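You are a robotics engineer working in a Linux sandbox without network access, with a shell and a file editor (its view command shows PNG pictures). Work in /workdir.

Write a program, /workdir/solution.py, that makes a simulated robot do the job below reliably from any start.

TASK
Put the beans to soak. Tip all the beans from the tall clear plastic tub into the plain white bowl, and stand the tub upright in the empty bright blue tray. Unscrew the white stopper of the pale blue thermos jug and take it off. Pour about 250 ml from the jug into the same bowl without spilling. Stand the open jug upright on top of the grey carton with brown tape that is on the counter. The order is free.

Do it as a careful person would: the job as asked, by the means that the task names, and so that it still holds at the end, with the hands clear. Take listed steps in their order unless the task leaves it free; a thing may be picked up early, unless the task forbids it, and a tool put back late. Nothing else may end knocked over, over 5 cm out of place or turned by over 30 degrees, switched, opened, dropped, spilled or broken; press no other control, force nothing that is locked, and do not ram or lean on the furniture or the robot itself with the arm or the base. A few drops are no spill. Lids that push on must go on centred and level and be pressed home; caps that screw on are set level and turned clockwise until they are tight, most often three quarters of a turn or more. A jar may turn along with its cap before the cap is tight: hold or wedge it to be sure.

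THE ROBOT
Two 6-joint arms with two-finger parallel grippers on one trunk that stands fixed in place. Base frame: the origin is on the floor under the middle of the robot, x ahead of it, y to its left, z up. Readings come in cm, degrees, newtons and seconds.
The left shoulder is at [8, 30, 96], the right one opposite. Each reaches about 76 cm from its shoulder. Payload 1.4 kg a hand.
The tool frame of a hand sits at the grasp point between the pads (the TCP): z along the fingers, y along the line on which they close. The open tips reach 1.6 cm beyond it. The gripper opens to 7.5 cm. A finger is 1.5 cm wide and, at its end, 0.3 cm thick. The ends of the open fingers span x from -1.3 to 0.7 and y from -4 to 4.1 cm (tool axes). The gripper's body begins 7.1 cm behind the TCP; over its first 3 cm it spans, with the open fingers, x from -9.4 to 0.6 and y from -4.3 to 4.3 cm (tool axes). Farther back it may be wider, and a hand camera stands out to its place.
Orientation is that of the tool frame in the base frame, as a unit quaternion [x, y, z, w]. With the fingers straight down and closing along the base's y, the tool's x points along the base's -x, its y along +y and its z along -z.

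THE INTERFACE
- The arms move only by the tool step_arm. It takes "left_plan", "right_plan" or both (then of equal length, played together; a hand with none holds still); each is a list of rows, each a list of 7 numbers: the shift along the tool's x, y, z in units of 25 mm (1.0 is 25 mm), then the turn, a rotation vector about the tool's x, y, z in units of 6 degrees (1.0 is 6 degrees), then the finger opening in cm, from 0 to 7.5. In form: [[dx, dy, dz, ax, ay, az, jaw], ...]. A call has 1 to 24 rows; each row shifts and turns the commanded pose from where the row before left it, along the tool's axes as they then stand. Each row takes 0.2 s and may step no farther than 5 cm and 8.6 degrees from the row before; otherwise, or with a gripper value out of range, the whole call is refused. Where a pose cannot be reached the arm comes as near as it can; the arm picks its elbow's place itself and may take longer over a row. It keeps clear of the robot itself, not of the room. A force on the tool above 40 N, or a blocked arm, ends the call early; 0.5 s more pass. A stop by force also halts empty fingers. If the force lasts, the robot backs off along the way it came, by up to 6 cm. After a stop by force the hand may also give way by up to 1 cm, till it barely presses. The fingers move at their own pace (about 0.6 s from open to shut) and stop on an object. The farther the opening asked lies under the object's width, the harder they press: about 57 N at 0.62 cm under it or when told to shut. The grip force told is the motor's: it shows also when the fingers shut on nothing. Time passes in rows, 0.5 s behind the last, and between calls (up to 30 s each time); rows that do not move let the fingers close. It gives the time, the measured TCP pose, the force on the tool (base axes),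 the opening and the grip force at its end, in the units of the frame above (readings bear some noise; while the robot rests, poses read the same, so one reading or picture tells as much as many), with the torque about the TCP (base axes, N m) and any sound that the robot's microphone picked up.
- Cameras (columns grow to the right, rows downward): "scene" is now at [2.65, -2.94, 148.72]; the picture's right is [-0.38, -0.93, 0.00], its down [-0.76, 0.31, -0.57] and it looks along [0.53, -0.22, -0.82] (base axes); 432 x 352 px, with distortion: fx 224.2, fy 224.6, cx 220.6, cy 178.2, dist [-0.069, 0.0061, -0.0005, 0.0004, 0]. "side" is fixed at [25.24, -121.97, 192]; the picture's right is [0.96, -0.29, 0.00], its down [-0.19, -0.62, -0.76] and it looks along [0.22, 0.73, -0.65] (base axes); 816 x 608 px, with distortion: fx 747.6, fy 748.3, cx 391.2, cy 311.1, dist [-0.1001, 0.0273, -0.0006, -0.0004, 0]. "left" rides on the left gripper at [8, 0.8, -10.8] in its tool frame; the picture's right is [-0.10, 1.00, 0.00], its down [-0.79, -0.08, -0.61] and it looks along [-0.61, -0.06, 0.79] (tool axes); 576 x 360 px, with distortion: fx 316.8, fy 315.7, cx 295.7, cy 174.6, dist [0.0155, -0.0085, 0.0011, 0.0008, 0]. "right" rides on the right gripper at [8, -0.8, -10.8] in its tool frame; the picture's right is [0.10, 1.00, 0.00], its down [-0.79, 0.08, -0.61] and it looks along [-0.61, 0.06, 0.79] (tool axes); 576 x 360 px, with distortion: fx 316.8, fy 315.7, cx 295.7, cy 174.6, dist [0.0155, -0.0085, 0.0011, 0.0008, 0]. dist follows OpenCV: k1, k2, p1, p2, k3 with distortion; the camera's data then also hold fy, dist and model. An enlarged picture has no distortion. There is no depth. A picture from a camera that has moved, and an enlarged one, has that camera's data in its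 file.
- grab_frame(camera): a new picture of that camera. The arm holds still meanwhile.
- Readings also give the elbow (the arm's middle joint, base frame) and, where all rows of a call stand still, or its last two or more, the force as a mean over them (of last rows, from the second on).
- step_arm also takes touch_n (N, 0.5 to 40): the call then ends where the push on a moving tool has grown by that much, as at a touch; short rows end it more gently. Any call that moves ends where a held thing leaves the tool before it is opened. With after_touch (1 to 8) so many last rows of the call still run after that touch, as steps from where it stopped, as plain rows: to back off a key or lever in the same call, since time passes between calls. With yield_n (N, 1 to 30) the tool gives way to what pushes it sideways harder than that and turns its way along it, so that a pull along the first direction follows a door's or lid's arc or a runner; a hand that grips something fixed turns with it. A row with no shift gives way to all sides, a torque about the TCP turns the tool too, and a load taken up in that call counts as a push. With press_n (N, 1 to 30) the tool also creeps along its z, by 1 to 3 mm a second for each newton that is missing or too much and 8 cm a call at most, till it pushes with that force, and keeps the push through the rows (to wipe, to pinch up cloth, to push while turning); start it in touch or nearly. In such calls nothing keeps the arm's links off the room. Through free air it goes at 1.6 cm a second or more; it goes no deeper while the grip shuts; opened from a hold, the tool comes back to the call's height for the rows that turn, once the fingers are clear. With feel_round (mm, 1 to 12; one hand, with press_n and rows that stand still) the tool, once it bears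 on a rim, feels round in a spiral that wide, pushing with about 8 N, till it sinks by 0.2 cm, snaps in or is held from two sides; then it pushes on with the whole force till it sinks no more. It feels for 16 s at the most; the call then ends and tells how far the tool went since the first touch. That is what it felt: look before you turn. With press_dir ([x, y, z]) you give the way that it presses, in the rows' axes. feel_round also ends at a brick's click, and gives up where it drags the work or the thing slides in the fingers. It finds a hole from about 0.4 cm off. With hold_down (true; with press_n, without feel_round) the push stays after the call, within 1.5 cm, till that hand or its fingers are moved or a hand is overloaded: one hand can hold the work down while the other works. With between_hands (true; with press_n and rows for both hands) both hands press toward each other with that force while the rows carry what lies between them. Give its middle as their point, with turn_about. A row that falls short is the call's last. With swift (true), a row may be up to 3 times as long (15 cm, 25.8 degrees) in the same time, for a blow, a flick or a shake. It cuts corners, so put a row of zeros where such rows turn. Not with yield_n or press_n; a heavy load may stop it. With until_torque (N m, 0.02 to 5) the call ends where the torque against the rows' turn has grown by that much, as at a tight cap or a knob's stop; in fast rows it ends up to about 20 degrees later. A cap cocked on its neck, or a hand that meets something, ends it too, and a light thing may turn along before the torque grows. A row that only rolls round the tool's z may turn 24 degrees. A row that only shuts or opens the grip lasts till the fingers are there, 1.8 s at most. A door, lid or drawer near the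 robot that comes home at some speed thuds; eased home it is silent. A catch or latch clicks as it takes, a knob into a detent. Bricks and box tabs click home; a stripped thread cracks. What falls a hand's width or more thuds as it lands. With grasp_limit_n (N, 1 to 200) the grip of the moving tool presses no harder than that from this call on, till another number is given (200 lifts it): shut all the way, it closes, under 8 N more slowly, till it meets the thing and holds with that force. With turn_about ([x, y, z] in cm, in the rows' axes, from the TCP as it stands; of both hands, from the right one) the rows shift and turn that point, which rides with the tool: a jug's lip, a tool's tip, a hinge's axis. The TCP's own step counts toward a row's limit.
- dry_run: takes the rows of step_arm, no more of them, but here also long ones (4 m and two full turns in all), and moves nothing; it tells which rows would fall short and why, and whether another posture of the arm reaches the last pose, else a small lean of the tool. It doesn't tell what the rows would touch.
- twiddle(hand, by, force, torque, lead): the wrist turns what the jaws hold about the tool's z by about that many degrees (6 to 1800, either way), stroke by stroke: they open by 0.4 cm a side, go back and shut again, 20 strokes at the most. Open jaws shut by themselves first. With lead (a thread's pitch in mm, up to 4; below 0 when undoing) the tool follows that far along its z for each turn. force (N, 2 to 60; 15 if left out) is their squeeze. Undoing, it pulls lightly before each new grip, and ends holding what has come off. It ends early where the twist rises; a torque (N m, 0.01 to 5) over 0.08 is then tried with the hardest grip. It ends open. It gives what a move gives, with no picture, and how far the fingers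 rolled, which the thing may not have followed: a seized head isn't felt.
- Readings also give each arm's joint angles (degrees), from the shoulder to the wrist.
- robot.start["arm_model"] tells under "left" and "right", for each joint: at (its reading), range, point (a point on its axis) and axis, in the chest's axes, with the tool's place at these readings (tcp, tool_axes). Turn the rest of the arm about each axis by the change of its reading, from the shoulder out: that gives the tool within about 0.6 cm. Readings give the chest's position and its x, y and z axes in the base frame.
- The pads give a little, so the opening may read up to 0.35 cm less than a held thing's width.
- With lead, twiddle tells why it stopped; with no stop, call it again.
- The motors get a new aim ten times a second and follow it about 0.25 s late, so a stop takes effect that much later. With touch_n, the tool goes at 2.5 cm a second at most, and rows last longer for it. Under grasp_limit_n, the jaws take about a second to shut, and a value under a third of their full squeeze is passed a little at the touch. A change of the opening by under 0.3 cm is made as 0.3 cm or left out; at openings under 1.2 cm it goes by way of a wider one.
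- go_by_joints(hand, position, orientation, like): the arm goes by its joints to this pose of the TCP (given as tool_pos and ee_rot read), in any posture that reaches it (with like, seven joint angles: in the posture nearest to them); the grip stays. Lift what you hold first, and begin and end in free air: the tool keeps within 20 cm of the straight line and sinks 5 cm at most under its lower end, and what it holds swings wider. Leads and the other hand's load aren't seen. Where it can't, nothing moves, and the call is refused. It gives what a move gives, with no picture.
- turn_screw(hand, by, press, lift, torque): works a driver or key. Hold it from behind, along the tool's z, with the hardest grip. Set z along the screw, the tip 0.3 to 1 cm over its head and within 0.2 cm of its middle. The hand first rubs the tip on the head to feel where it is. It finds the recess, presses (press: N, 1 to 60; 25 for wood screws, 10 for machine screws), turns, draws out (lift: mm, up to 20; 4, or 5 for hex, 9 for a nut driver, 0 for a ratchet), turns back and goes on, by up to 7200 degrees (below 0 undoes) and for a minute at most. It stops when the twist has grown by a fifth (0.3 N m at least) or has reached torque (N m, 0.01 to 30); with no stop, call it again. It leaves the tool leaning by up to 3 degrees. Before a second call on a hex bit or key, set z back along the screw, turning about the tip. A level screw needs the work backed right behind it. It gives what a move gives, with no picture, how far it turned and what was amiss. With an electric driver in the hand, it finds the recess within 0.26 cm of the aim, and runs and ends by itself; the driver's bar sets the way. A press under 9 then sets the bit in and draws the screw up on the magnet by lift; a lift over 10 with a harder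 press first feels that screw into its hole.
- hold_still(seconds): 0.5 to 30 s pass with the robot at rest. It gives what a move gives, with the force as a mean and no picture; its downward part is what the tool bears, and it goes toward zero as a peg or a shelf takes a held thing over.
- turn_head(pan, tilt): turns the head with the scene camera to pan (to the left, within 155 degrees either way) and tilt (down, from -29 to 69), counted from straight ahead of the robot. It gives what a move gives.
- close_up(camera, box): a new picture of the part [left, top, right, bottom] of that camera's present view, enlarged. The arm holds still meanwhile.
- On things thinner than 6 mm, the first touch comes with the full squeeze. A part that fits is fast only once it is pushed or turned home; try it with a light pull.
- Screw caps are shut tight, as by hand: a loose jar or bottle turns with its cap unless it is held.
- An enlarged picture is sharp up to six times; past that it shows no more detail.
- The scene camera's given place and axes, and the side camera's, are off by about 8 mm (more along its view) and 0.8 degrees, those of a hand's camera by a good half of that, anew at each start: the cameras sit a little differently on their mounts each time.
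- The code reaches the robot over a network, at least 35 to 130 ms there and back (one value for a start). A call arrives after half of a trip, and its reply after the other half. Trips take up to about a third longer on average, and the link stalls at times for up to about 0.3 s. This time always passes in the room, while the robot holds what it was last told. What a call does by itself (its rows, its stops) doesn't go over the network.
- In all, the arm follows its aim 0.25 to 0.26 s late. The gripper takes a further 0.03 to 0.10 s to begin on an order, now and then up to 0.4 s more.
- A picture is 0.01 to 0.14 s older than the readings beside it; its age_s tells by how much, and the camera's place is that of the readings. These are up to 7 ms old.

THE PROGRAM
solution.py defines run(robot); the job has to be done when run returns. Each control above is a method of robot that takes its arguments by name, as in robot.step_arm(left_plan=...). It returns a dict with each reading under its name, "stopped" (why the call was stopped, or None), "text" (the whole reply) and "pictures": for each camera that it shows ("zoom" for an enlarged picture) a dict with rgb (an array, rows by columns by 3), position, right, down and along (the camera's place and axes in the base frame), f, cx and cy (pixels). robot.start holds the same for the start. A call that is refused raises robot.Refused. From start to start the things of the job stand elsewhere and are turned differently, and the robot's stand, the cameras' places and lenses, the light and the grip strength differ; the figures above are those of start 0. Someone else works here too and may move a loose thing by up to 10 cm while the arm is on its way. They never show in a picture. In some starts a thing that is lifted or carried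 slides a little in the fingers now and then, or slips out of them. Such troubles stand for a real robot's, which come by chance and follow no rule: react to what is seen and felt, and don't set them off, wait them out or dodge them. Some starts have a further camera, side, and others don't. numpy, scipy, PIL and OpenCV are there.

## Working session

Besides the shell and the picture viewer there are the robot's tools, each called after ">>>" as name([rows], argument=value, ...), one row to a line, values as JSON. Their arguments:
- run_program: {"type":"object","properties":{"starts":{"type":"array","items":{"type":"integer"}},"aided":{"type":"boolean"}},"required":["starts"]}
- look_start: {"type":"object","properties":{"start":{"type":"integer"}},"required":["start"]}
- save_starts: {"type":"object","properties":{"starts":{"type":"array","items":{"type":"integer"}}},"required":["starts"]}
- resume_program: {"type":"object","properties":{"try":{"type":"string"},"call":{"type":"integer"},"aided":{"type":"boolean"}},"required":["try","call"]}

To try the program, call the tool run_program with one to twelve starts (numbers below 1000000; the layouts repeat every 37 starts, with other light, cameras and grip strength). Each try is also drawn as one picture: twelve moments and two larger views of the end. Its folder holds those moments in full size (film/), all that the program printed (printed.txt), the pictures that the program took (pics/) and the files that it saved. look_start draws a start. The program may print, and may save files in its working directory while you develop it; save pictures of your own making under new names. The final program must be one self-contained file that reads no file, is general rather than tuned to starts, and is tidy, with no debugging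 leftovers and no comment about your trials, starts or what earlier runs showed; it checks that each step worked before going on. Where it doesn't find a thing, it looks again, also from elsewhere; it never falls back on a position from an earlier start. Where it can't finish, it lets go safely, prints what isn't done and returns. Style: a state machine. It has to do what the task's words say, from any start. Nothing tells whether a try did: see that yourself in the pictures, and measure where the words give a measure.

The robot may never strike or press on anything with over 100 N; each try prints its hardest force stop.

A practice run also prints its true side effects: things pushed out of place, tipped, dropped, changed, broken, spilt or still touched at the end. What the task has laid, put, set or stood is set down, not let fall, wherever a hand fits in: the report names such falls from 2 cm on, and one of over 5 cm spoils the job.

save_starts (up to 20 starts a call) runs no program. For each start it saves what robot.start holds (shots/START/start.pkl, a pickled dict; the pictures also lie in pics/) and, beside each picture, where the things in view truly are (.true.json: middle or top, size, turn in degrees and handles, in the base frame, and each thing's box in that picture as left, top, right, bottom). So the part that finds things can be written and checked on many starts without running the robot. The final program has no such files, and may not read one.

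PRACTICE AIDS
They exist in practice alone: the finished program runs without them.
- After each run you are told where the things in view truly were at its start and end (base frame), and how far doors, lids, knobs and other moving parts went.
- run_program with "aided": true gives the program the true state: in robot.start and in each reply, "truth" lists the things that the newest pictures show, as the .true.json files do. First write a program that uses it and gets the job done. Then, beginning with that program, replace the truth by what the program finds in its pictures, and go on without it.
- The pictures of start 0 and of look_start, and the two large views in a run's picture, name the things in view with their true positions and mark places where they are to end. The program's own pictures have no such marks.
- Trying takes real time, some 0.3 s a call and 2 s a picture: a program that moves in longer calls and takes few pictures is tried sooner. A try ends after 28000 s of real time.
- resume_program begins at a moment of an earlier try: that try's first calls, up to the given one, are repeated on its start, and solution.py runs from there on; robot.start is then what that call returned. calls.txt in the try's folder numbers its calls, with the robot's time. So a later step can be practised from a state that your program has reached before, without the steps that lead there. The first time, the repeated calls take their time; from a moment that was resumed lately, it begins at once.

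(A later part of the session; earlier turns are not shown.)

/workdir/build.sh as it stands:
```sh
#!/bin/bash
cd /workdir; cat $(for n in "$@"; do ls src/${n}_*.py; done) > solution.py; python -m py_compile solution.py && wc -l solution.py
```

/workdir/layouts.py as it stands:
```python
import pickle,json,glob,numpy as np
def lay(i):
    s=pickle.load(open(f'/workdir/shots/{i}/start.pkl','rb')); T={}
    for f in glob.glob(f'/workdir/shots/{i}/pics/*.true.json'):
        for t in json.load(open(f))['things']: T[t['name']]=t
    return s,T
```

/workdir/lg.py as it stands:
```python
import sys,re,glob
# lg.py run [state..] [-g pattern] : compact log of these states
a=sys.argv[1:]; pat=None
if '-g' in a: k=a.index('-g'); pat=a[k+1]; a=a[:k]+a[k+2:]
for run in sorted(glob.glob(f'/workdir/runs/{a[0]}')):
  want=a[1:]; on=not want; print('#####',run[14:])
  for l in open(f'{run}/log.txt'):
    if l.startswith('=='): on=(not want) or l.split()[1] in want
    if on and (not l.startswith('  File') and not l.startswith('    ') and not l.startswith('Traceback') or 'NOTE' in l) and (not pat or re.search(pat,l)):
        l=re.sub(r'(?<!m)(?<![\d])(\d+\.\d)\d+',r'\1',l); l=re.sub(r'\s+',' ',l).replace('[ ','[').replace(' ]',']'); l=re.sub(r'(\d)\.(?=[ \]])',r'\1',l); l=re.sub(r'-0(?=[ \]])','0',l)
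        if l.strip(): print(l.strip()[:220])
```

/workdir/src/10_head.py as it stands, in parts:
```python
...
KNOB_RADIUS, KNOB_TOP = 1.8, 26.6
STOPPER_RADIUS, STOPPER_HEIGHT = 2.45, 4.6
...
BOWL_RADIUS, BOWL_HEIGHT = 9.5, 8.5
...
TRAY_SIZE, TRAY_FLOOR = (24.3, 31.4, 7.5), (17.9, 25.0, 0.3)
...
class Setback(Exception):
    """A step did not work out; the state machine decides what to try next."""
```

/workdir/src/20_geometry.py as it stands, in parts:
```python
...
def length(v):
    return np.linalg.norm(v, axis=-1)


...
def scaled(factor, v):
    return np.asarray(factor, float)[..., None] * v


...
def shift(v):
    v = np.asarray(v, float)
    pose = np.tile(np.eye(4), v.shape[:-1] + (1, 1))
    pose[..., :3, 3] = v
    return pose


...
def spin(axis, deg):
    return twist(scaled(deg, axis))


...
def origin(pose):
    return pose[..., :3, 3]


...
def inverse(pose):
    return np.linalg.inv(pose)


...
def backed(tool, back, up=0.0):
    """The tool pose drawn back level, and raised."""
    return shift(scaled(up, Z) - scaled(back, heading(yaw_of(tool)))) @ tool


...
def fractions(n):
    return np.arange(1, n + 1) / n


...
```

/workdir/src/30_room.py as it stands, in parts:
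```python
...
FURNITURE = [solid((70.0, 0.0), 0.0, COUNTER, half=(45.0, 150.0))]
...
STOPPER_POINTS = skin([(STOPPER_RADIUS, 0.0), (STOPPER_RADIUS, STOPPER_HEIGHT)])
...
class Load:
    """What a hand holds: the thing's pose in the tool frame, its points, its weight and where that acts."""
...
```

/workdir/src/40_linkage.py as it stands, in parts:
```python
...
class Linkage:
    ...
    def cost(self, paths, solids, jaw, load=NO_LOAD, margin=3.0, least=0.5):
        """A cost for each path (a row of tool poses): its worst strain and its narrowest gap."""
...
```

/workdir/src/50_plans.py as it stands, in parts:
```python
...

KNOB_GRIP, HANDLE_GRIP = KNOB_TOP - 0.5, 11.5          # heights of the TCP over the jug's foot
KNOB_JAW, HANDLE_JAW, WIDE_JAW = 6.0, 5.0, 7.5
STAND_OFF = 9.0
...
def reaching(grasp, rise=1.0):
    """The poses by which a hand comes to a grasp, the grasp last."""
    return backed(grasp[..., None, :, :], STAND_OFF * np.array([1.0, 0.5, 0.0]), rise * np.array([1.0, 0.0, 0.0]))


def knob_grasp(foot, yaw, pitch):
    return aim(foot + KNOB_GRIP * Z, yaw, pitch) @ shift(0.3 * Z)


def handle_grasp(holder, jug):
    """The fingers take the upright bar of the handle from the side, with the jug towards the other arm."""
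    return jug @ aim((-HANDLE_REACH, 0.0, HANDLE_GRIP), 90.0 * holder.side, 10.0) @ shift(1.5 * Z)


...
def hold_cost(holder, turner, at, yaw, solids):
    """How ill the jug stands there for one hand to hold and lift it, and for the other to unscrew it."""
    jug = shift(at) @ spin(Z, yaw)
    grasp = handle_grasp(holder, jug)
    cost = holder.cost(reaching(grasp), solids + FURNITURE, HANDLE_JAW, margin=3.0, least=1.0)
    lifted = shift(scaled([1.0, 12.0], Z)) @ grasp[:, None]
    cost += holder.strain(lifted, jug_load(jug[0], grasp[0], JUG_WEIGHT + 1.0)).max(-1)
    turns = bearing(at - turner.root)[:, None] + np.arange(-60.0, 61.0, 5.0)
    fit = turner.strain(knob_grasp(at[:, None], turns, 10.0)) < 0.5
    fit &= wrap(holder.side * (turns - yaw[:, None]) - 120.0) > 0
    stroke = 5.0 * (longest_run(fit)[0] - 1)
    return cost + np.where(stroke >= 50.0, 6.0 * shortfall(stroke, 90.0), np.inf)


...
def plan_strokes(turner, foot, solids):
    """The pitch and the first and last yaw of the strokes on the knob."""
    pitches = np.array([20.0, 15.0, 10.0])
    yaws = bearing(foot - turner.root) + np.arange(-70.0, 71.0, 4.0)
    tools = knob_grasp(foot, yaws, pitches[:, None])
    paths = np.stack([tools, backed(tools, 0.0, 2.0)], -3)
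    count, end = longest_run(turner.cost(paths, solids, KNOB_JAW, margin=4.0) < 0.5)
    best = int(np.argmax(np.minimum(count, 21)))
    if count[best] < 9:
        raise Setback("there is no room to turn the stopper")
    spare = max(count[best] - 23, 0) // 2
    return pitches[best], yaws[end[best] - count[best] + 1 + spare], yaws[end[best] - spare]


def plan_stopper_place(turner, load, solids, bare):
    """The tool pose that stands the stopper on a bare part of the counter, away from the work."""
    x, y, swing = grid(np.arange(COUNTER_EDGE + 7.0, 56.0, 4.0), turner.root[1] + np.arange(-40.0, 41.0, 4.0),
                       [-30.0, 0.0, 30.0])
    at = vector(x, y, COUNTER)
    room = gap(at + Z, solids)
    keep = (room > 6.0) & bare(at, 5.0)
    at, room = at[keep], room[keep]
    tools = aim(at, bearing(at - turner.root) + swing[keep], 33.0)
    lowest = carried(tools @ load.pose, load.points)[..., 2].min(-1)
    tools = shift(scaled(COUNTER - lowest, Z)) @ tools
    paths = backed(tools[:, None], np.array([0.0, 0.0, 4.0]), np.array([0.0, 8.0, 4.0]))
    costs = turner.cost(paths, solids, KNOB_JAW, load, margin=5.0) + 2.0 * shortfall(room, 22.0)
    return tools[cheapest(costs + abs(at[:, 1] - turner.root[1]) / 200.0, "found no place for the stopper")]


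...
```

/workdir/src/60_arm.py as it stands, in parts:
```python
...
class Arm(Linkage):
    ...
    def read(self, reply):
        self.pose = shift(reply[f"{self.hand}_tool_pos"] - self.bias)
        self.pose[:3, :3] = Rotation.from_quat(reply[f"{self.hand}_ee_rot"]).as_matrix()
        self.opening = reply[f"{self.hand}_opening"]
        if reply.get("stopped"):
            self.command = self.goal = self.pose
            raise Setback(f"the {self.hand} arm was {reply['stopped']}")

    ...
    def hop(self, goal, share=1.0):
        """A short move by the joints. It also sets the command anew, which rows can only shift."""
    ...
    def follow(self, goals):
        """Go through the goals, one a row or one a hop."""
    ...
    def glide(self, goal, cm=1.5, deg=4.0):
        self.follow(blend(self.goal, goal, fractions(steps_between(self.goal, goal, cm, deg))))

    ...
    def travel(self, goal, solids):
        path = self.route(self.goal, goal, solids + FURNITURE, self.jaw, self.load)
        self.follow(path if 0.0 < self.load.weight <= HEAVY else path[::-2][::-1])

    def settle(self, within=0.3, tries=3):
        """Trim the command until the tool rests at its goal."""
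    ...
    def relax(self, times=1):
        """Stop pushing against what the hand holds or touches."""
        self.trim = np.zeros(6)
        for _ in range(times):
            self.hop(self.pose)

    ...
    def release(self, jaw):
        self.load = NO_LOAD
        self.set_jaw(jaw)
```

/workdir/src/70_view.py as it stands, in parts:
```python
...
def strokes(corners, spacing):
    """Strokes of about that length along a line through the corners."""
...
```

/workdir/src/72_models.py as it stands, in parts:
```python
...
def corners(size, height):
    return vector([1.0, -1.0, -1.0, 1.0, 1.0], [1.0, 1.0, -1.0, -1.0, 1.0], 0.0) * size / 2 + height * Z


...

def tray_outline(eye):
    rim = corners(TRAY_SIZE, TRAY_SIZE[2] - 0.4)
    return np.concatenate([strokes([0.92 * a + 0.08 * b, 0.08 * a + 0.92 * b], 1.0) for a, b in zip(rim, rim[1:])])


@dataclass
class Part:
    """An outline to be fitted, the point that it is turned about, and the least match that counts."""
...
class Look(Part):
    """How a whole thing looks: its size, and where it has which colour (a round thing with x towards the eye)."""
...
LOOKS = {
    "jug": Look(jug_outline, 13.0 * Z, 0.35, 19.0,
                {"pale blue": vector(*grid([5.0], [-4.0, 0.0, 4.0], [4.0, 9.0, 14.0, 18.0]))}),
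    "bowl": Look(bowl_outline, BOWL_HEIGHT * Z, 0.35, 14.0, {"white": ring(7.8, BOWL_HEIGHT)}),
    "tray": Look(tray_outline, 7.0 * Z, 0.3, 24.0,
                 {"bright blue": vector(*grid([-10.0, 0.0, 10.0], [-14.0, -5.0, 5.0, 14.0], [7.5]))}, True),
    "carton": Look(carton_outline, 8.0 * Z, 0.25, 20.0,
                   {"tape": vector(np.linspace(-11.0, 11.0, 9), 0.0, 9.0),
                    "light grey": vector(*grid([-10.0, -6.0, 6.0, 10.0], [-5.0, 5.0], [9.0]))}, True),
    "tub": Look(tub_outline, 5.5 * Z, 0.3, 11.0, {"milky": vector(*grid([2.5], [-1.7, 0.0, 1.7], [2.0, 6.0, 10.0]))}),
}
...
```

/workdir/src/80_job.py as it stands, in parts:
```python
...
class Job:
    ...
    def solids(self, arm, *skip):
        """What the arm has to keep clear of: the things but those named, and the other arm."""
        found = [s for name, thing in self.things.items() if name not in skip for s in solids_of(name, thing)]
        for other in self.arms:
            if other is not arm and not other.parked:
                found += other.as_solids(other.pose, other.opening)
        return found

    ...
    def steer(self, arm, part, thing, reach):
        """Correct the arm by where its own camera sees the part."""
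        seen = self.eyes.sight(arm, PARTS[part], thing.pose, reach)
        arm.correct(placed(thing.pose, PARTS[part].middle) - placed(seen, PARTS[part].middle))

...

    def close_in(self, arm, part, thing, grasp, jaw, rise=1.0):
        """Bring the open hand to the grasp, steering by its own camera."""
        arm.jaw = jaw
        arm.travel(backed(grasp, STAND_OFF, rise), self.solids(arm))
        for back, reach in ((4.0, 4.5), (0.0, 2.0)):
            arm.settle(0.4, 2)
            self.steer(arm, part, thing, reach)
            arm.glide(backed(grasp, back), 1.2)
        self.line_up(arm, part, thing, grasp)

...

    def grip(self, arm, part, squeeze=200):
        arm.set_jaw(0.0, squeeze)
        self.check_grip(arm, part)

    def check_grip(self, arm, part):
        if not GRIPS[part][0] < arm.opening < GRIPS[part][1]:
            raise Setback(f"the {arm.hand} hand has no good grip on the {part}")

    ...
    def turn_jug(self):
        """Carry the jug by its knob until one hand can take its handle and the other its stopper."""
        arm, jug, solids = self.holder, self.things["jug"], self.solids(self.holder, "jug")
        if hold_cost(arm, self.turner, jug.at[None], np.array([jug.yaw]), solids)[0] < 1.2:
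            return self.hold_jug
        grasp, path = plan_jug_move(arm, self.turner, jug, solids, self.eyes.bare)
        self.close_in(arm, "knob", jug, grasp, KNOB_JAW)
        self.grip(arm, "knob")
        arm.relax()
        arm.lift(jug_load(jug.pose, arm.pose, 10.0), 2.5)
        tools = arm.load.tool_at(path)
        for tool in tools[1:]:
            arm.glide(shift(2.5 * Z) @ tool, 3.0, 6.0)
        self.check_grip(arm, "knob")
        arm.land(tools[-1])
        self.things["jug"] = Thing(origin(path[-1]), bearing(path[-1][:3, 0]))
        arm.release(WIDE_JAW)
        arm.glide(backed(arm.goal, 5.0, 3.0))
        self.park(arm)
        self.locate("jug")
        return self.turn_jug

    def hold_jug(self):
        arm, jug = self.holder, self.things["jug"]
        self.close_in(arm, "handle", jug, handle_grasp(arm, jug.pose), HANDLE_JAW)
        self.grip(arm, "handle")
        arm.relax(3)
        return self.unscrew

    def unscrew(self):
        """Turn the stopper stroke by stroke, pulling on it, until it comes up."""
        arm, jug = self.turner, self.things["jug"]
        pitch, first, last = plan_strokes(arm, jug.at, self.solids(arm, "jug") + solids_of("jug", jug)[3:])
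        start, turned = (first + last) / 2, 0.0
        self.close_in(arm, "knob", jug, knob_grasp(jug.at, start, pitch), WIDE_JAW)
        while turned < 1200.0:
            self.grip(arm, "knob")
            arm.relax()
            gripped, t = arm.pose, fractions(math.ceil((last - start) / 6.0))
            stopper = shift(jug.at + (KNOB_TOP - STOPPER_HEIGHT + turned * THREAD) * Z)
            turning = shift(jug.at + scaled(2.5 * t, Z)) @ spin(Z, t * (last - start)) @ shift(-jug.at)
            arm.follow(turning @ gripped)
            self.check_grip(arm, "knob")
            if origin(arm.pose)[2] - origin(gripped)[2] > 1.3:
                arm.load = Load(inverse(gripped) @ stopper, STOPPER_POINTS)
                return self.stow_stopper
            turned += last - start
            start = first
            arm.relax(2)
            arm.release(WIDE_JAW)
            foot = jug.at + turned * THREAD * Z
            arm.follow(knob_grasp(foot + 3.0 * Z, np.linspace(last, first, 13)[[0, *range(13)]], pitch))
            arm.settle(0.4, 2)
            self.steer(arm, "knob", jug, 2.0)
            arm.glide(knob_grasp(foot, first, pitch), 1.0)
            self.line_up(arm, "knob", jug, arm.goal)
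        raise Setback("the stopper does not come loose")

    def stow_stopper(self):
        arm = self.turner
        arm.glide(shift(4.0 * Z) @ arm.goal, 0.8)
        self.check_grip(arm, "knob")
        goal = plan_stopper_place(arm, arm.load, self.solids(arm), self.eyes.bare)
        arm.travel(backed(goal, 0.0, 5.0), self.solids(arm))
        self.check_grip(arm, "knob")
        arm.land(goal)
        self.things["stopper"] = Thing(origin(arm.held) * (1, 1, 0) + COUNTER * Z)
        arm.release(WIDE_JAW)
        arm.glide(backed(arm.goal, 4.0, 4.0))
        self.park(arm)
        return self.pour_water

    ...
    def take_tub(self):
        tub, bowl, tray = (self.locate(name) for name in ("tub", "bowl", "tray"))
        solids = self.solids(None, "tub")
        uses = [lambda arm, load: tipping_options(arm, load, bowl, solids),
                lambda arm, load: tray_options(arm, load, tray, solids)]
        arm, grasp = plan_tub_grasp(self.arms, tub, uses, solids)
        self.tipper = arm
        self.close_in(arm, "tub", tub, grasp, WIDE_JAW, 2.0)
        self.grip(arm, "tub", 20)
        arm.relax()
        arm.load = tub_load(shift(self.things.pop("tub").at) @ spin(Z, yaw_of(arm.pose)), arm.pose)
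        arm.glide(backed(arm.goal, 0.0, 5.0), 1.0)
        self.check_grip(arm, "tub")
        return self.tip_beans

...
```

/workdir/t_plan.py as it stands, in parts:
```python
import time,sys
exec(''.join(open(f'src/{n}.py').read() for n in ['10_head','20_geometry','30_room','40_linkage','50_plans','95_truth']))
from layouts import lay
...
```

```bash
cd /workdir && python - <<'E'
p='src/72_models.py'; s=open(p).read()
a=s.index('def tray_outline'); b=s.index('@dataclass\nclass Part')
s=s[:a]+'''def tray_outline(eye):
    rims = [corners(np.add(TRAY_SIZE, grown), height) for grown, height in ((0.3, 7.1), (-2.1, 7.4))]
    return np.concatenate([strokes([0.9 * a + 0.1 * b, 0.1 * a + 0.9 * b], 1.0)
                           for rim in rims for a, b in zip(rim, rim[1:])])


'''+s[b:]
s=s.replace('Look(bowl_outline, BOWL_HEIGHT * Z, 0.35','Look(bowl_outline, BOWL_HEIGHT * Z, 0.6').replace('Look(tray_outline, 7.0 * Z, 0.3','Look(tray_outline, 7.0 * Z, 0.6').replace('8.0 * Z, 0.25','8.0 * Z, 0.42').replace('Look(tub_outline, 5.5 * Z, 0.3','Look(tub_outline, 5.5 * Z, 0.55').replace('13.0 * Z, 0.35','13.0 * Z, 0.4')
open(p,'w').write(s)
p='src/50_plans.py'; s=open(p).read()
s=s.replace('KNOB_TOP - 0.5, 11.5 ','KNOB_TOP - 0.4, 10.3 ').replace('90.0 * holder.side, 10.0)','90.0 * holder.side, 12.0)')
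s=s.replace('paths = np.stack([tools, backed(tools, 0.0, 2.0)], -3)','paths = np.stack([tools, backed(tools, 3.0, 1.5)], -3)')
s=s.replace('holder.cost(reaching(grasp), solids + FURNITURE, HANDLE_JAW, margin=3.0, least=1.0)','holder.cost(reaching(grasp), solids, HANDLE_JAW, margin=3.0, least=1.0)')
open(p,'w').write(s)
p='src/10_head.py'; s=open(p).read()
import re
s=re.sub(r'THREAD = .*\n','',s); open(p,'w').write(s)
p='src/80_job.py'; s=open(p).read()
a=s.index('    def close_in('); b=s.index('    def grip(')
s=s[:a]+'''    def close_in(self, arm, part, thing, grasp, stops=((5.0, 4.5), (0.0, 2.0))):
        """Bring the open hand to the grasp, steering by its own camera at each stop on the way."""
        for back, reach in stops:
            arm.settle(0.4, 2)
            self.steer(arm, part, thing, reach)
            arm.glide(backed(grasp, back), 1.2)
        for _ in range(2):
            arm.settle()
            self.steer(arm, part, thing, 1.5)
            if length(origin(arm.pose) - origin(grasp)) < 0.5:
                return
            arm.hop(grasp)

    def reach_for(self, arm, part, thing, grasp, jaw):
        arm.jaw = jaw
        arm.travel(backed(grasp, STAND_OFF, 1.5), self.solids(arm))
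        self.close_in(arm, part, thing, grasp)

'''+s[b:]
s=s.replace('self.close_in(arm, "knob", jug, grasp, KNOB_JAW)','self.reach_for(arm, "knob", jug, grasp, KNOB_JAW)').replace('self.close_in(arm, "handle"','self.reach_for(arm, "handle"').replace('self.close_in(arm, "tub", tub, grasp, WIDE_JAW, 2.0)','self.reach_for(arm, "tub", tub, grasp, WIDE_JAW)')
a=s.index('        start, turned = (first'); b=s.index('    def stow_stopper')
s=s[:a]+'''        start, drift = (first + last) / 2, np.zeros(3)
        self.reach_for(arm, "knob", jug, knob_grasp(jug.at, start, pitch), WIDE_JAW)
        for _ in range(round(1100.0 / (last - first))):
            self.grip(arm, "knob")
            arm.relax()
            gripped, t = arm.pose, fractions(math.ceil((last - start) / 6.0))
            turning = shift(jug.at + scaled(t, drift + 2.5 * Z)) @ spin(Z, t * (last - start)) @ shift(-jug.at)
            arm.follow(turning @ gripped)
            if origin(arm.pose)[2] > origin(gripped)[2] + 1.3:
                arm.glide(shift(1.5 * Z) @ arm.goal, 0.5)
            self.check_grip(arm, "knob")
            if origin(arm.pose)[2] > origin(gripped)[2] + 2.6:
                stopper = shift(jug.at + (KNOB_TOP - STOPPER_HEIGHT) * Z)
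                arm.load = Load(inverse(gripped) @ stopper, STOPPER_POINTS)
                return self.stow_stopper
            drift += (origin(arm.pose) - origin(arm.goal)) * (1.0, 1.0, 0.0)
            start = first
            arm.relax(2)
            arm.release(WIDE_JAW)
            arm.glide(backed(knob_grasp(jug.at, last, pitch), 3.0, 1.5))
            arm.follow(backed(knob_grasp(jug.at, last + fractions(12) * (first - last), pitch), 3.0, 1.5))
            arm.glide(backed(knob_grasp(jug.at, first, pitch), 3.0, 0.3))
            self.close_in(arm, "knob", jug, knob_grasp(jug.at, first, pitch), [(0.0, 2.0)])
        raise Setback("the stopper does not come loose")

'''+s[b:]
s=s.replace('arm.glide(shift(4.0 * Z) @ arm.goal, 0.8)','arm.glide(shift(2.5 * Z) @ arm.goal, 0.8)')
open(p,'w').write(s)
E
sed -i 's/95_truth/95_truth/' t_plan.py; time python t_plan.py | cut -c1-175
```

```text
0: inf/0.4 r m2 c0.0 str 20 92 stop [39. 30.] pour 140 0.4 cart [0. 0.] | r p23 sw-30 tip 0.4 [ 62.  57. -80.][ 32. 162. -92.] tray 1.2 t1
1: 0.9/2.3 l m0 c0.0 str 20 92 stop [ 35. -66.] pour -115 0.9 cart [-0.  0.] | r p23 sw-7 tip 0.4 [ 63.  58. -79.][ 30. 161. -95.] tray 1.8 t0
2: 0.5/inf l m0 c0.0 str 20 92 stop [ 55. -66.] pour -130 0.5 cart [-0. -0.] | r p32 sw38 tip 0.6 [ 81. 115. 101.][74. 13. 59.] tray 0.2 t0
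3: 0.5/inf l m1 c0.0 str 20 92 stop [ 35. -46.] pour -140 0.5 cart [-0. -0.] | r p23 sw23 tip 0.4 [ 62.  57. -82.][ 36. 163. -85.] tray 1.0 t1
4: 0.5/inf l m0 c0.0 str 20 92 stop [ 55. -62.] pour -125 0.5 cart [0. 0.] | r p27 sw-45 tip 0.5 [ 61. 119.  80.][28. 14. 93.] tray 0.1 t1
5: 0.5/inf l m0 c1.1 str 15 88 stop [ 55. -62.] pour -140 0.5 cart [-0.  0.] | r p27 sw-52 tip 0.5 [ 66. 118.  77.][ 21.  16. 104.] tray 0.1 t0
6: 0.9/inf l m1 c0.0 str 10 84 stop [ 35. -50.] pour -140 0.5 cart [ 5. -0.] | r p23 sw-8 tip 0.4 [ 62.  57. -81.][ 35. 162. -87.] tray 0.2 t1
7: 0.7/inf l m1 c0.0 str 20 92 stop [ 55. -70.] pour -130 0.5 cart [-3.  0.] | r p23 sw-38 tip 0.4 [ 63.  58. -79.][ 30. 161. -95.] tray 1.8 t1
8: inf/0.5 r m1 c0.0 str 20 92 stop [39. 30.] pour 120 0.4 cart [-1.  0.] | r p27 sw-60 tip 0.6 [ 61.  61. -80.][ 29. 166. -92.] tray 0.1 t1
9: 0.7/inf l m1 c0.0 str 20 92 stop [ 35. -58.] pour -105 0.7 cart [-0.  0.] | r p27 sw-22 tip 0.5 [ 64. 118.  78.][ 22.  15. 102.] tray 0.3 t1
10: 0.7/inf l m1 c0.0 str 20 92 stop [ 35. -62.] pour -150 0.7 cart [-0. -0.] | r p27 sw-30 tip 0.5 [ 62. 118.  79.][24. 15. 98.] tray 0.1 t0
11: 0.8/inf l m0 c0.0 str 15 84 stop [ 55. -62.] pour -125 0.8 cart [-0.  0.] | r p27 sw-52 tip 0.6 [ 70. 117.  76.][ 21.  16. 107.] tray 1.5 t0
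12: 0.5/1.8 l m1 c0.0 str 20 92 stop [ 55. -62.] pour -135 0.5 cart [ 0. -0.] | r p32 sw38 tip 0.6 [  80.   65. -102.][ 77. 167. -53.] tray 0.1 t1
13: 0.9/inf l m1 c0.0 str 20 92 stop [ 51. -62.] pour -115 0.7 cart [ 3. -0.] | r p27 sw-45 tip 0.5 [ 63.  62. -78.][ 23. 165. -99.] tray 0.1 t1
14: 0.5/inf l m2 c0.0 str 10 92 stop [ 55. -46.] pour -130 0.5 cart [-0. -0.] | r p23 sw45 tip 0.4 [ 62. 123.  79.][31. 18. 93.] tray 0.5 t1
15: 0.6/inf l m2 c0.0 str 10 92 stop [ 35. -54.] pour -105 0.6 cart [0. 0.] | r p23 sw-37 tip 0.4 [ 66.  58. -78.][ 28. 161. -99.] tray 0.6 t1
16: 0.7/inf l m1 c0.0 str 10 92 stop [ 55. -46.] pour -130 0.5 cart [-3.  0.] | r p23 sw-45 tip 0.4 [ 62. 123.  80.][32. 18. 91.] tray 1.8 t1
17: 0.9/inf l m2 c0.0 str 15 92 stop [ 35. -66.] pour -115 0.7 cart [ 3. -0.] | r p27 sw-15 tip 0.5 [ 64. 118.  78.][ 22.  15. 101.] tray 1.0 t1
18: 0.5/inf l m1 c0.3 str 20 84 stop [ 55. -46.] pour -150 0.5 cart [ 0. -0.] | r p23 sw37 tip 0.4 [ 62. 123.  80.][31. 18. 92.] tray 1.2 t1
19: 0.9/inf l m1 c0.0 str 15 92 stop [ 35. -58.] pour -100 0.9 cart [ 0. -0.] | r p23 sw-45 tip 0.5 [ 75.  59. -76.][  29.  160. -104.] tray 1.8 t0
20: 0.5/inf l m1 c0.0 str 10 84 stop [ 55. -38.] pour -105 0.5 cart [-0.  0.] | l p23 sw30 tip 0.4 [ 67.  58. -77.][  28.  161. -100.] tray 0.9 t1
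21: 0.5/inf l m2 c0.0 str 10 84 stop [ 35. -38.] pour -125 0.5 cart [ 0. -0.] | l p23 sw-7 tip 0.4 [ 65.  58. -78.][ 28. 161. -98.] tray 1.4 t1
22: 0.5/inf l m1 c0.0 str 15 92 stop [ 55. -66.] pour -125 0.5 cart [-0. -0.] | r p32 sw-15 tip 0.6 [ 81. 115. 101.][74. 13. 59.] tray 0.2 t1
23: 0.7/inf l m1 c0.0 str 10 84 stop [ 35. -46.] pour -110 0.7 cart [-0. -0.] | r p23 sw38 tip 0.4 [ 68. 122.  77.][ 28.  20. 100.] tray 2.2 t1
24: 0.5/inf l m2 c0.0 str 10 84 stop [ 35. -50.] pour -120 0.5 cart [-0.  0.] | r p23 sw-45 tip 0.4 [ 69.  58. -77.][  28.  160. -101.] tray 0.8 t1
25: 0.5/inf l m2 c0.0 str 15 92 stop [ 55. -70.] pour -115 0.5 cart [-0.  0.] | r p27 sw-52 tip 0.5 [ 65. 118.  77.][ 21.  16. 103.] tray 0.4 t1
26: 0.5/inf l m1 c0.0 str 10 92 stop [ 35. -50.] pour -115 0.5 cart [-0. -0.] | r p23 sw-38 tip 0.4 [ 69. 122.  77.][ 28.  20. 101.] tray 1.4 t1
27: 0.6/inf l m2 c0.0 str 10 92 stop [ 35. -70.] pour -140 0.5 cart [-1.  0.] | r p27 sw-7 tip 0.6 [ 61. 120.  83.][40. 13. 80.] tray 0.1 t1
28: 0.5/inf l m1 c0.0 str 10 84 stop [ 35. -58.] pour -115 0.5 cart [ 0. -0.] | r p23 sw-37 tip 0.4 [ 63.  57. -79.][ 31. 162. -94.] tray 0.2 t1
29: 0.7/inf l m0 c0.2 str 20 84 stop [ 55. -62.] pour -115 0.5 cart [-3. -0.] | r p27 sw-45 tip 0.5 [ 62. 118.  79.][25. 15. 97.] tray 0.1 t0
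30: 0.5/inf l m2 c0.0 str 20 84 stop [ 35. -54.] pour -135 0.5 cart [-0. -0.] | r p23 sw-8 tip 0.4 [ 62. 123.  79.][31. 18. 93.] tray 0.1 t1
31: 0.7/inf l m1 c0.0 str 15 92 stop [ 55. -66.] pour -125 0.5 cart [-2. -0.] | r p23 sw-52 tip 0.4 [ 64. 122.  78.][29. 19. 96.] tray 0.1 t1
32: inf/0.7 r m2 c0.0 str 20 92 stop [39. 30.] pour 110 0.5 cart [3. 0.] | r p23 sw-15 tip 0.4 [ 69. 122.  77.][ 28.  20. 101.] tray 2.8 t1
33: 0.5/inf l m2 c0.0 str 20 92 stop [ 55. -70.] pour -135 0.5 cart [-0.  0.] | r p27 sw-30 tip 0.6 [ 61. 119.  81.][33. 14. 87.] tray 0.3 t1
34: inf/1.0 r m1 c0.0 str 20 92 stop [39. 30.] pour 135 0.4 cart [-5. -0.] | r p23 sw-22 tip 0.4 [ 64. 122.  78.][29. 19. 97.] tray 1.0 t0
35: 0.7/inf l m2 c0.0 str 15 84 stop [ 35. -42.] pour -125 0.5 cart [-3.  0.] | r p23 sw-23 tip 0.4 [ 64.  58. -78.][ 29. 161. -97.] tray 1.2 t1
36: 0.9/1.8 l m0 c0.0 str 15 84 stop [ 55. -70.] pour -115 0.9 cart [0. 0.] | r p27 sw-22 tip 0.5 [ 62. 118.  79.][25. 15. 97.] tray 0.1 t0
real	0m21.435s
user	0m21.353s
sys	0m0.224s
```

```bash
cd /workdir && sed -i 's/COUNTER_EDGE + 7.0, 56.0, 4.0/COUNTER_EDGE + 7.0, 48.0, 4.0/' src/50_plans.py && ./build.sh 10 20 30 40 50 60 70 72 74 80 95 96 && python fake.py 1
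```

```text
1470 solution.py
193.399999999998 201
```

>>> run_program(starts=[1,2,4], aided=true)

```text
start 1: the program ran to its end; ended at 211 s after 175 calls; force stops 0; side effects: thermos is still touched; picture: runs/017_start1/film.png
truly, at the start (base frame, cm): bean tub middle [50.7, -47.7, 90.5], turned -157.0 degrees; noodle bowl middle [50.1, -25.0, 89.2], turned -78.0 degrees; blue tray top [87.9, -25.4, 85.3], turned -83.0 degrees; thermos jug middle [43.3, 8.4, 97.1], turned 52.0 degrees; spare straw carton middle [73.7, 8.6, 89.5], turned -97.0 degrees; tool drawer middle [50.6, -53.8, 70.4], slid to 0.0 (shut 0.0, open 33.0); thermos stopper middle [41.5, 6.0, 109.3], turned 52.0 degrees; bag drawer middle [50.7, 54.0, 70.5], slid to 0.0 (shut 0.0, open 33.0); sponge middle [62.0, 53.0, 86.6]; kettle switch middle [61.6, -60.2, 88.8], turned to 0.0 degrees (shut 0.0, open 14.0); stock drawer middle [50.6, 2.7, 70.4], slid to 0.0 (shut 0.0, open 33.0); large preserved egg middle [48.8, 70.4, 92.5], turned -95.0 degrees; small preserved egg middle [53.7, 71.7, 87.2], turned 90.0 degrees; kettle middle [71.5, -61.3, 96.4], turned -110.0 degrees; kettle base middle [72.6, -58.3, 86.1], turned -110.0 degrees
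truly, at the end (base frame, cm): bean tub middle [50.7, -47.7, 90.5], turned -157.0 degrees; noodle bowl middle [50.1, -25.0, 89.2], turned -78.0 degrees; blue tray top [87.9, -25.4, 85.3], turned -83.0 degrees; thermos jug middle [49.4, 7.2, 98.0], turned 104.0 degrees; spare straw carton middle [73.7, 8.6, 89.5], turned -97.0 degrees; stock drawer middle [50.6, 2.7, 70.4], slid to 0.0 (shut 0.0, open 33.0); thermos stopper middle [46.1, -69.1, 87.3], turned -180.0 degrees; sponge middle [62.0, 53.0, 86.6]
truly, parts that move: tool drawer slides from 0 (shut) to 330 (open) mm: 0 at the start, 0 to 0 on the way, 0 at the end; bag drawer slides from 0 (shut) to 330 (open) mm: 0 at the start, 0 to 0 on the way, 0 at the end; kettle switch turns from 0 (shut) to 14 (open) degrees: 0 at the start, 0 to 0 on the way, 0 at the end; stock drawer slides from 0 (shut) to 330 (open) mm: 0 at the start, 0 to 0 on the way, 0 at the end; large egg box lid turns from 0 (shut) to 170 (open) degrees: -0 at the start, -0 to -0 on the way, -0 at the end; kettle lid turns from 0 (shut) to 82 (open) degrees: -0 at the start, -0 to -0 on the way, -0 at the end
                                        ~~~~~^^
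  File "solution.py", line 1285, in pour_water
    self.watch(arm, "jug")
    ~~~~~~~~~~^^^^^^^^^^^^
  File "solution.py", line 1156, in watch
    raise Setback(f"the {name} is not seen in the hand")
<run_path>.Setback: the jug is not seen in the hand

start 2: the program ran to its end; ended at 196 s after 175 calls; force stops 0; side effects: thermos tipped; thermos is still touched; picture: runs/017_start2/film.png
truly, at the start (base frame, cm): bean tub middle [38.5, -46.5, 90.5], turned 23.0 degrees; noodle bowl middle [42.4, -27.8, 89.2], turned -86.0 degrees; blue tray top [81.1, -26.0, 85.3], turned -91.0 degrees; thermos jug middle [45.9, 3.4, 97.1], turned 20.0 degrees; spare straw carton middle [72.7, 14.5, 89.5], turned 91.0 degrees; thermos stopper middle [43.1, 2.4, 109.3], turned 20.0 degrees; sponge middle [62.0, 53.0, 86.6]; kettle switch middle [61.6, -60.2, 88.8], turned to 0.0 degrees (shut 0.0, open 14.0); tool drawer middle [50.6, -53.8, 70.4], slid to 0.0 (shut 0.0, open 33.0)
truly, at the end (base frame, cm): bean tub middle [38.5, -46.5, 90.5], turned 23.0 degrees; noodle bowl middle [42.4, -27.8, 89.2], turned -86.0 degrees; blue tray top [81.1, -26.0, 85.3], turned -91.0 degrees; thermos jug middle [52.5, -15.4, 104.7], turned 54.0 degrees; spare straw carton middle [72.7, 14.5, 89.5], turned 91.0 degrees; blue tray middle [81.1, -26.0, 88.7], turned -91.0 degrees; thermos stopper middle [44.8, -70.1, 87.3], turned 132.0 degrees; stock drawer middle [50.6, 2.7, 70.4], slid to 0.0 (shut 0.0, open 33.0)
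truly, parts that move: kettle switch turns from 0 (shut) to 14 (open) degrees: 0 at the start, 0 to 0 on the way, 0 at the end; tool drawer slides from 0 (shut) to 330 (open) mm: 0 at the start, 0 to 0 on the way, 0 at the end; stock drawer slides from 0 (shut) to 330 (open) mm: 0 at the start, 0 to 0 on the way, 0 at the end; kettle lid turns from 0 (shut) to 82 (open) degrees: -0 at the start, -0 to -0 on the way, -0 at the end
^
  File "solution.py", line 1453, in pour_experiment
    if th == 60: job.watch(arm, 'jug'); arm.hop(at(th))
                 ~~~~~~~~~^^^^^^^^^^^^
  File "solution.py", line 1156, in watch
    raise Setback(f"the {name} is not seen in the hand")
<run_path>.Setback: the jug is not seen in the hand

start 4: the program ran to its end; ended at 194 s after 154 calls; force stops 0; side effects: thermos/cap on the floor; thermos is still touched; thermos/cap was dropped, not set down; picture: runs/017_start4/film.png
truly, at the start (base frame, cm): bean tub middle [35.2, -48.1, 90.5], turned -16.0 degrees; noodle bowl middle [45.3, -18.4, 89.2], turned -118.0 degrees; blue tray top [79.0, -19.0, 85.3], turned 0.0 degrees; thermos jug middle [42.0, 15.7, 97.1], turned 53.0 degrees; spare straw carton middle [72.4, 13.1, 89.5], turned 110.0 degrees; thermos stopper middle [40.2, 13.3, 109.3], turned 53.0 degrees; stock drawer middle [50.6, 12.7, 70.4], slid to 0.0 (shut 0.0, open 33.0); kettle switch middle [61.6, -50.2, 88.8], turned to 0.0 degrees (shut 0.0, open 14.0); tool drawer middle [50.6, -43.8, 70.4], slid to 0.0 (shut 0.0, open 33.0); sponge middle [62.0, 63.0, 86.6]
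truly, at the end (base frame, cm): bean tub middle [35.2, -48.1, 90.5], turned -16.0 degrees; noodle bowl middle [45.3, -18.4, 89.2], turned -118.0 degrees; blue tray top [79.0, -19.0, 85.3], turned 0.0 degrees; thermos jug middle [47.2, 13.8, 97.1], turned 98.0 degrees; spare straw carton middle [72.4, 13.1, 89.5], turned 110.0 degrees; stock drawer middle [50.6, 12.7, 70.4], slid to 0.0 (shut 0.0, open 33.0)
truly, parts that move: stock drawer slides from 0 (shut) to 330 (open) mm: 0 at the start, 0 to 0 on the way, 0 at the end; kettle switch turns from 0 (shut) to 14 (open) degrees: 0 at the start, 0 to 0 on the way, 0 at the end; tool drawer slides from 0 (shut) to 330 (open) mm: 0 at the start, 0 to 0 on the way, 0 at the end
in sight
    try: return _sight(self, arm, part, pose, reach)
                ~~~~~~^^^^^^^^^^^^^^^^^^^^^^^^^^^^^^
  File "solution.py", line 1107, in sight
    raise Setback(f"the {arm.hand} hand does not see what it reaches for")
<run_path>.Setback: the right hand does not see what it reaches for
```

```bash
cd /workdir && python lg.py 017_start4 hold_jug unscrew -g '==|sight|follow.*op [23]|set_jaw|NOTE' | cut -c1-175
```

```text
##### 017_start4
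== hold_jug 25
#22 sight handle m0.54 off [-0.6 0.4 -0.7] rot [2 3 4] bias [0 0 0] jug [42.0, 15.7, 97.1] y53 t0 stopper [40.2, 13.3, 109.3] y53 t0
#23 sight handle m0.57 off [0.2 -0.1 0.1] rot [2 1 3] bias [-0.2 0.7 -0.7] jug [42.0, 15.7, 97.1] y53 t0 stopper [40.2, 13.3, 109.3] y53 t0
#24 sight handle m0.47 off [0.2 -0.1 0.2] rot [2 1 3] bias [-0.1 0.5 -0.6] jug [42.0, 15.7, 97.1] y53 t0 stopper [40.2, 13.3, 109.3] y53 t0
[33 35] l set_jaw at [48.8 20.8 94.7] err [-0.1 0 -0.1] [0 0 0] W 0.0 op 1.4
== unscrew 36
#25 sight knob m0.51 off [1 0.4 0.3] rot [1 -2 3] bias [0 0 0] jug [42.0, 15.7, 97.1] y53 t0 stopper [40.2, 13.3, 109.3] y53 t0
#26 sight knob m0.61 off [-0.2 0.2 -0.1] rot [0 0 0] bias [0.3 1 0.3] jug [42.0, 15.7, 97.1] y53 t0 stopper [40.2, 13.3, 109.3] y53 t0
#27 sight knob m0.56 off [-0.1 0 0] rot [0 -3 2] bias [0 1 0.3] jug [42.0, 15.7, 97.1] y53 t0 stopper [40.2, 13.3, 109.3] y53 t0
[45 50] r set_jaw at [40.9 12.7 111.2] err [0.1 0.1 0.1] [0 0 0] W 0.0 op 3.6
[47 53] r follow at [41.8 12.2 111.4] err [1.2 -0.6 -2.3] [-4 0 -3] W 0.0 op 3.6
[50 57] r set_jaw at [41.9 12 111.3] err [0.1 -0.1 0] [0 0 0] W 0.0 op 7.5
#28 sight knob m0.50 off [1.3 -1.2 0.1] rot [0 -2 2] bias [-0.1 0.9 0.3] jug [43.0, 15.0, 97.1] y62 t0 stopper [41.6, 12.4, 109.3] y95 t0
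#29 sight knob m0.43 off [0.1 -0.1 -0.1] rot [0 -2 1] bias [1.3 -0.2 0.4] jug [43.0, 15.0, 97.1] y62 t0 stopper [41.6, 12.4, 109.3] y95 t0
[58 67] r set_jaw at [40.8 12.4 111.1] err [0 -0.1 0] [0 0 0] W 0.0 op 3.7
[60 72] r follow at [41.2 12.5 111.5] err [-0.5 0.6 -2.1] [-2 2 1] W 0.0 op 3.7
[63 75] r set_jaw at [41 12.5 111.5] err [-0.1 0 0.1] [0 0 0] W 0.0 op 7.5
#30 sight knob m0.49 off [-0.4 0 0.1] rot [0 -6 3] bias [1.5 -0.3 0.4] jug [43.1, 15.0, 97.1] y62 t0 stopper [41.7, 12.4, 109.4] y-173 t0
#31 sight knob m0.43 off [0.4 -0.1 0] rot [0 -4 5] bias [1.1 -0.3 0.4] jug [43.1, 15.0, 97.1] y62 t0 stopper [41.7, 12.4, 109.4] y-173 t0
[71 84] r set_jaw at [40.6 12.4 111.3] err [0.1 0 0.1] [0 0 0] W 0.0 op 3.6
[73 89] r follow at [41.1 12.5 111.6] err [-0.1 0.2 -2.1] [-3 1 -1] W 0.0 op 3.6
[76 92] r set_jaw at [41 12.5 111.7] err [-0.1 0 0.1] [0 0 0] W 0.0 op 7.4
#32 sight knob m0.49 off [-0.2 0.1 0.2] rot [0 -6 2] bias [1.5 -0.3 0.4] jug [43.1, 15.0, 97.1] y62 t0 stopper [41.7, 12.4, 109.5] y-82 t0
#33 sight knob m0.44 off [0.2 -0.1 0] rot [1 -6 2] bias [1.3 -0.2 0.6] jug [43.1, 15.0, 97.1] y62 t0 stopper [41.7, 12.4, 109.5] y-82 t0
[84 102] r set_jaw at [40.8 12.4 111.3] err [0.1 0 0.1] [0 0 0] W 0.0 op 3.7
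[86 106] r follow at [41.1 12.7 111.7] err [0.1 0 -2.2] [-3 1 -1] W 0.0 op 3.7
[89 110] r set_jaw at [41 12.8 111.6] err [-0.1 0 0] [0 0 0] W 0.0 op 7.4
#34 sight knob m0.48 off [-0.1 0.1 0.1] rot [0 -7 2] bias [1.5 -0.3 0.5] jug [43.2, 15.1, 97.1] y63 t0 stopper [41.8, 12.4, 109.6] y9 t0
#35 sight knob m0.40 off [0.3 -0.1 0] rot [1 -8 3] bias [1.3 -0.2 0.7] jug [43.2, 15.1, 97.1] y63 t0 stopper [41.8, 12.4, 109.6] y9 t0
[97 120] r set_jaw at [40.7 12.5 111.2] err [0.1 0 0.1] [0 0 0] W 0.0 op 3.7
[99 124] r follow at [41.2 12.7 111.6] err [0 0.1 -2.1] [-3 1 -1] W 0.0 op 3.7
[102 127] r set_jaw at [41 12.7 111.6] err [-0.1 0 0.1] [0 0 0] W 0.0 op 7.4
#36 sight knob m0.42 off [-0.3 0.1 0] rot [1 -8 2] bias [1.6 -0.3 0.7] jug [43.2, 15.1, 97.1] y63 t0 stopper [41.9, 12.5, 109.7] y99 t0
#37 sight knob m0.39 off [0.3 -0.1 0] rot [1 -9 3] bias [1.3 -0.2 0.7] jug [43.2, 15.1, 97.1] y63 t0 stopper [41.9, 12.5, 109.7] y99 t0
[110 137] r set_jaw at [40.6 12.4 111.2] err [0 -0.1 0.2] [0 0 0] W 0.0 op 3.6
[112 142] r follow at [41.2 12.5 111.6] err [0 0 -2.1] [-3 1 0] W 0.0 op 3.6
[115 145] r set_jaw at [41 12.5 111.5] err [-0.1 0 0] [0 0 0] W 0.0 op 7.4
#38 sight knob m0.38 off [0 0.2 -0.1] rot [0 -7 1] bias [1.6 -0.3 0.7] jug [43.3, 15.1, 97.1] y63 t0 stopper [41.9, 12.5, 109.8] y-170 t0
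#39 sight knob m0.38 off [0 -0.2 0.2] rot [2 -10 2] bias [1.6 -0.1 0.6] jug [43.3, 15.1, 97.1] y63 t0 stopper [41.9, 12.5, 109.8] y-170 t0
[124 156] r set_jaw at [40.9 12.5 111.1] err [0.1 -0.1 0.1] [0 0 0] W 0.0 op 3.6
[126 160] r follow at [41 12.8 113.7] err [-0.1 -0.1 0.1] [0 0 0] W 0.0 op 3.6
[130 165] r set_jaw at [40.8 12.8 111.3] err [0 0.1 -0.4] [0 0 0] W 0.0 op 7.4
#40 sight knob m0.37 off [0 0.2 -0.2] rot [0 -7 4] bias [1.6 -0.3 0.8] jug [43.3, 15.1, 97.1] y63 t0 stopper [41.9, 12.5, 109.9] y-79 t0
#41 sight knob m0.35 off [-0.5 -0.3 0.1] rot [2 -10 -2] bias [1.6 -0.1 0.6] jug [43.3, 15.1, 97.1] y63 t0 stopper [41.9, 12.5, 109.9] y-79 t0
#42 sight knob m0.35 off [0.2 0.2 0.1] rot [2 -10 4] bias [1.1 -0.4 0.7] jug [43.3, 15.1, 97.1] y63 t0 stopper [41.9, 12.5, 109.9] y-79 t0
[143 178] r set_jaw at [40.7 12.4 110.9] err [0 0.2 0] [0 0 0] W 0.0 op 3.6
[145 183] r follow at [40.7 12.6 113.5] err [-0.2 0 0.1] [0 0 0] W 0.0 op 3.6
NOTE 149 step_arm [('heard', 'thud, thud')] [-0.6, 8.4, 0.0, 141.0, -43.7, 50.2, -11.1] [37.2, 49.8, 0.0, 21.9, 65.8, 32.7, -30.6]
[149 188] r set_jaw at [39.3 12.5 109.6] err [-1.2 0.1 -0.3] [0 3 2] W 0.0 op 7.4
#43 sight knob m0.24 off [-2.7 0.1 2] rot [1 -4 1] bias [1.3 -0.2 0.8] jug [47.2, 13.8, 97.1] y98 t0
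```

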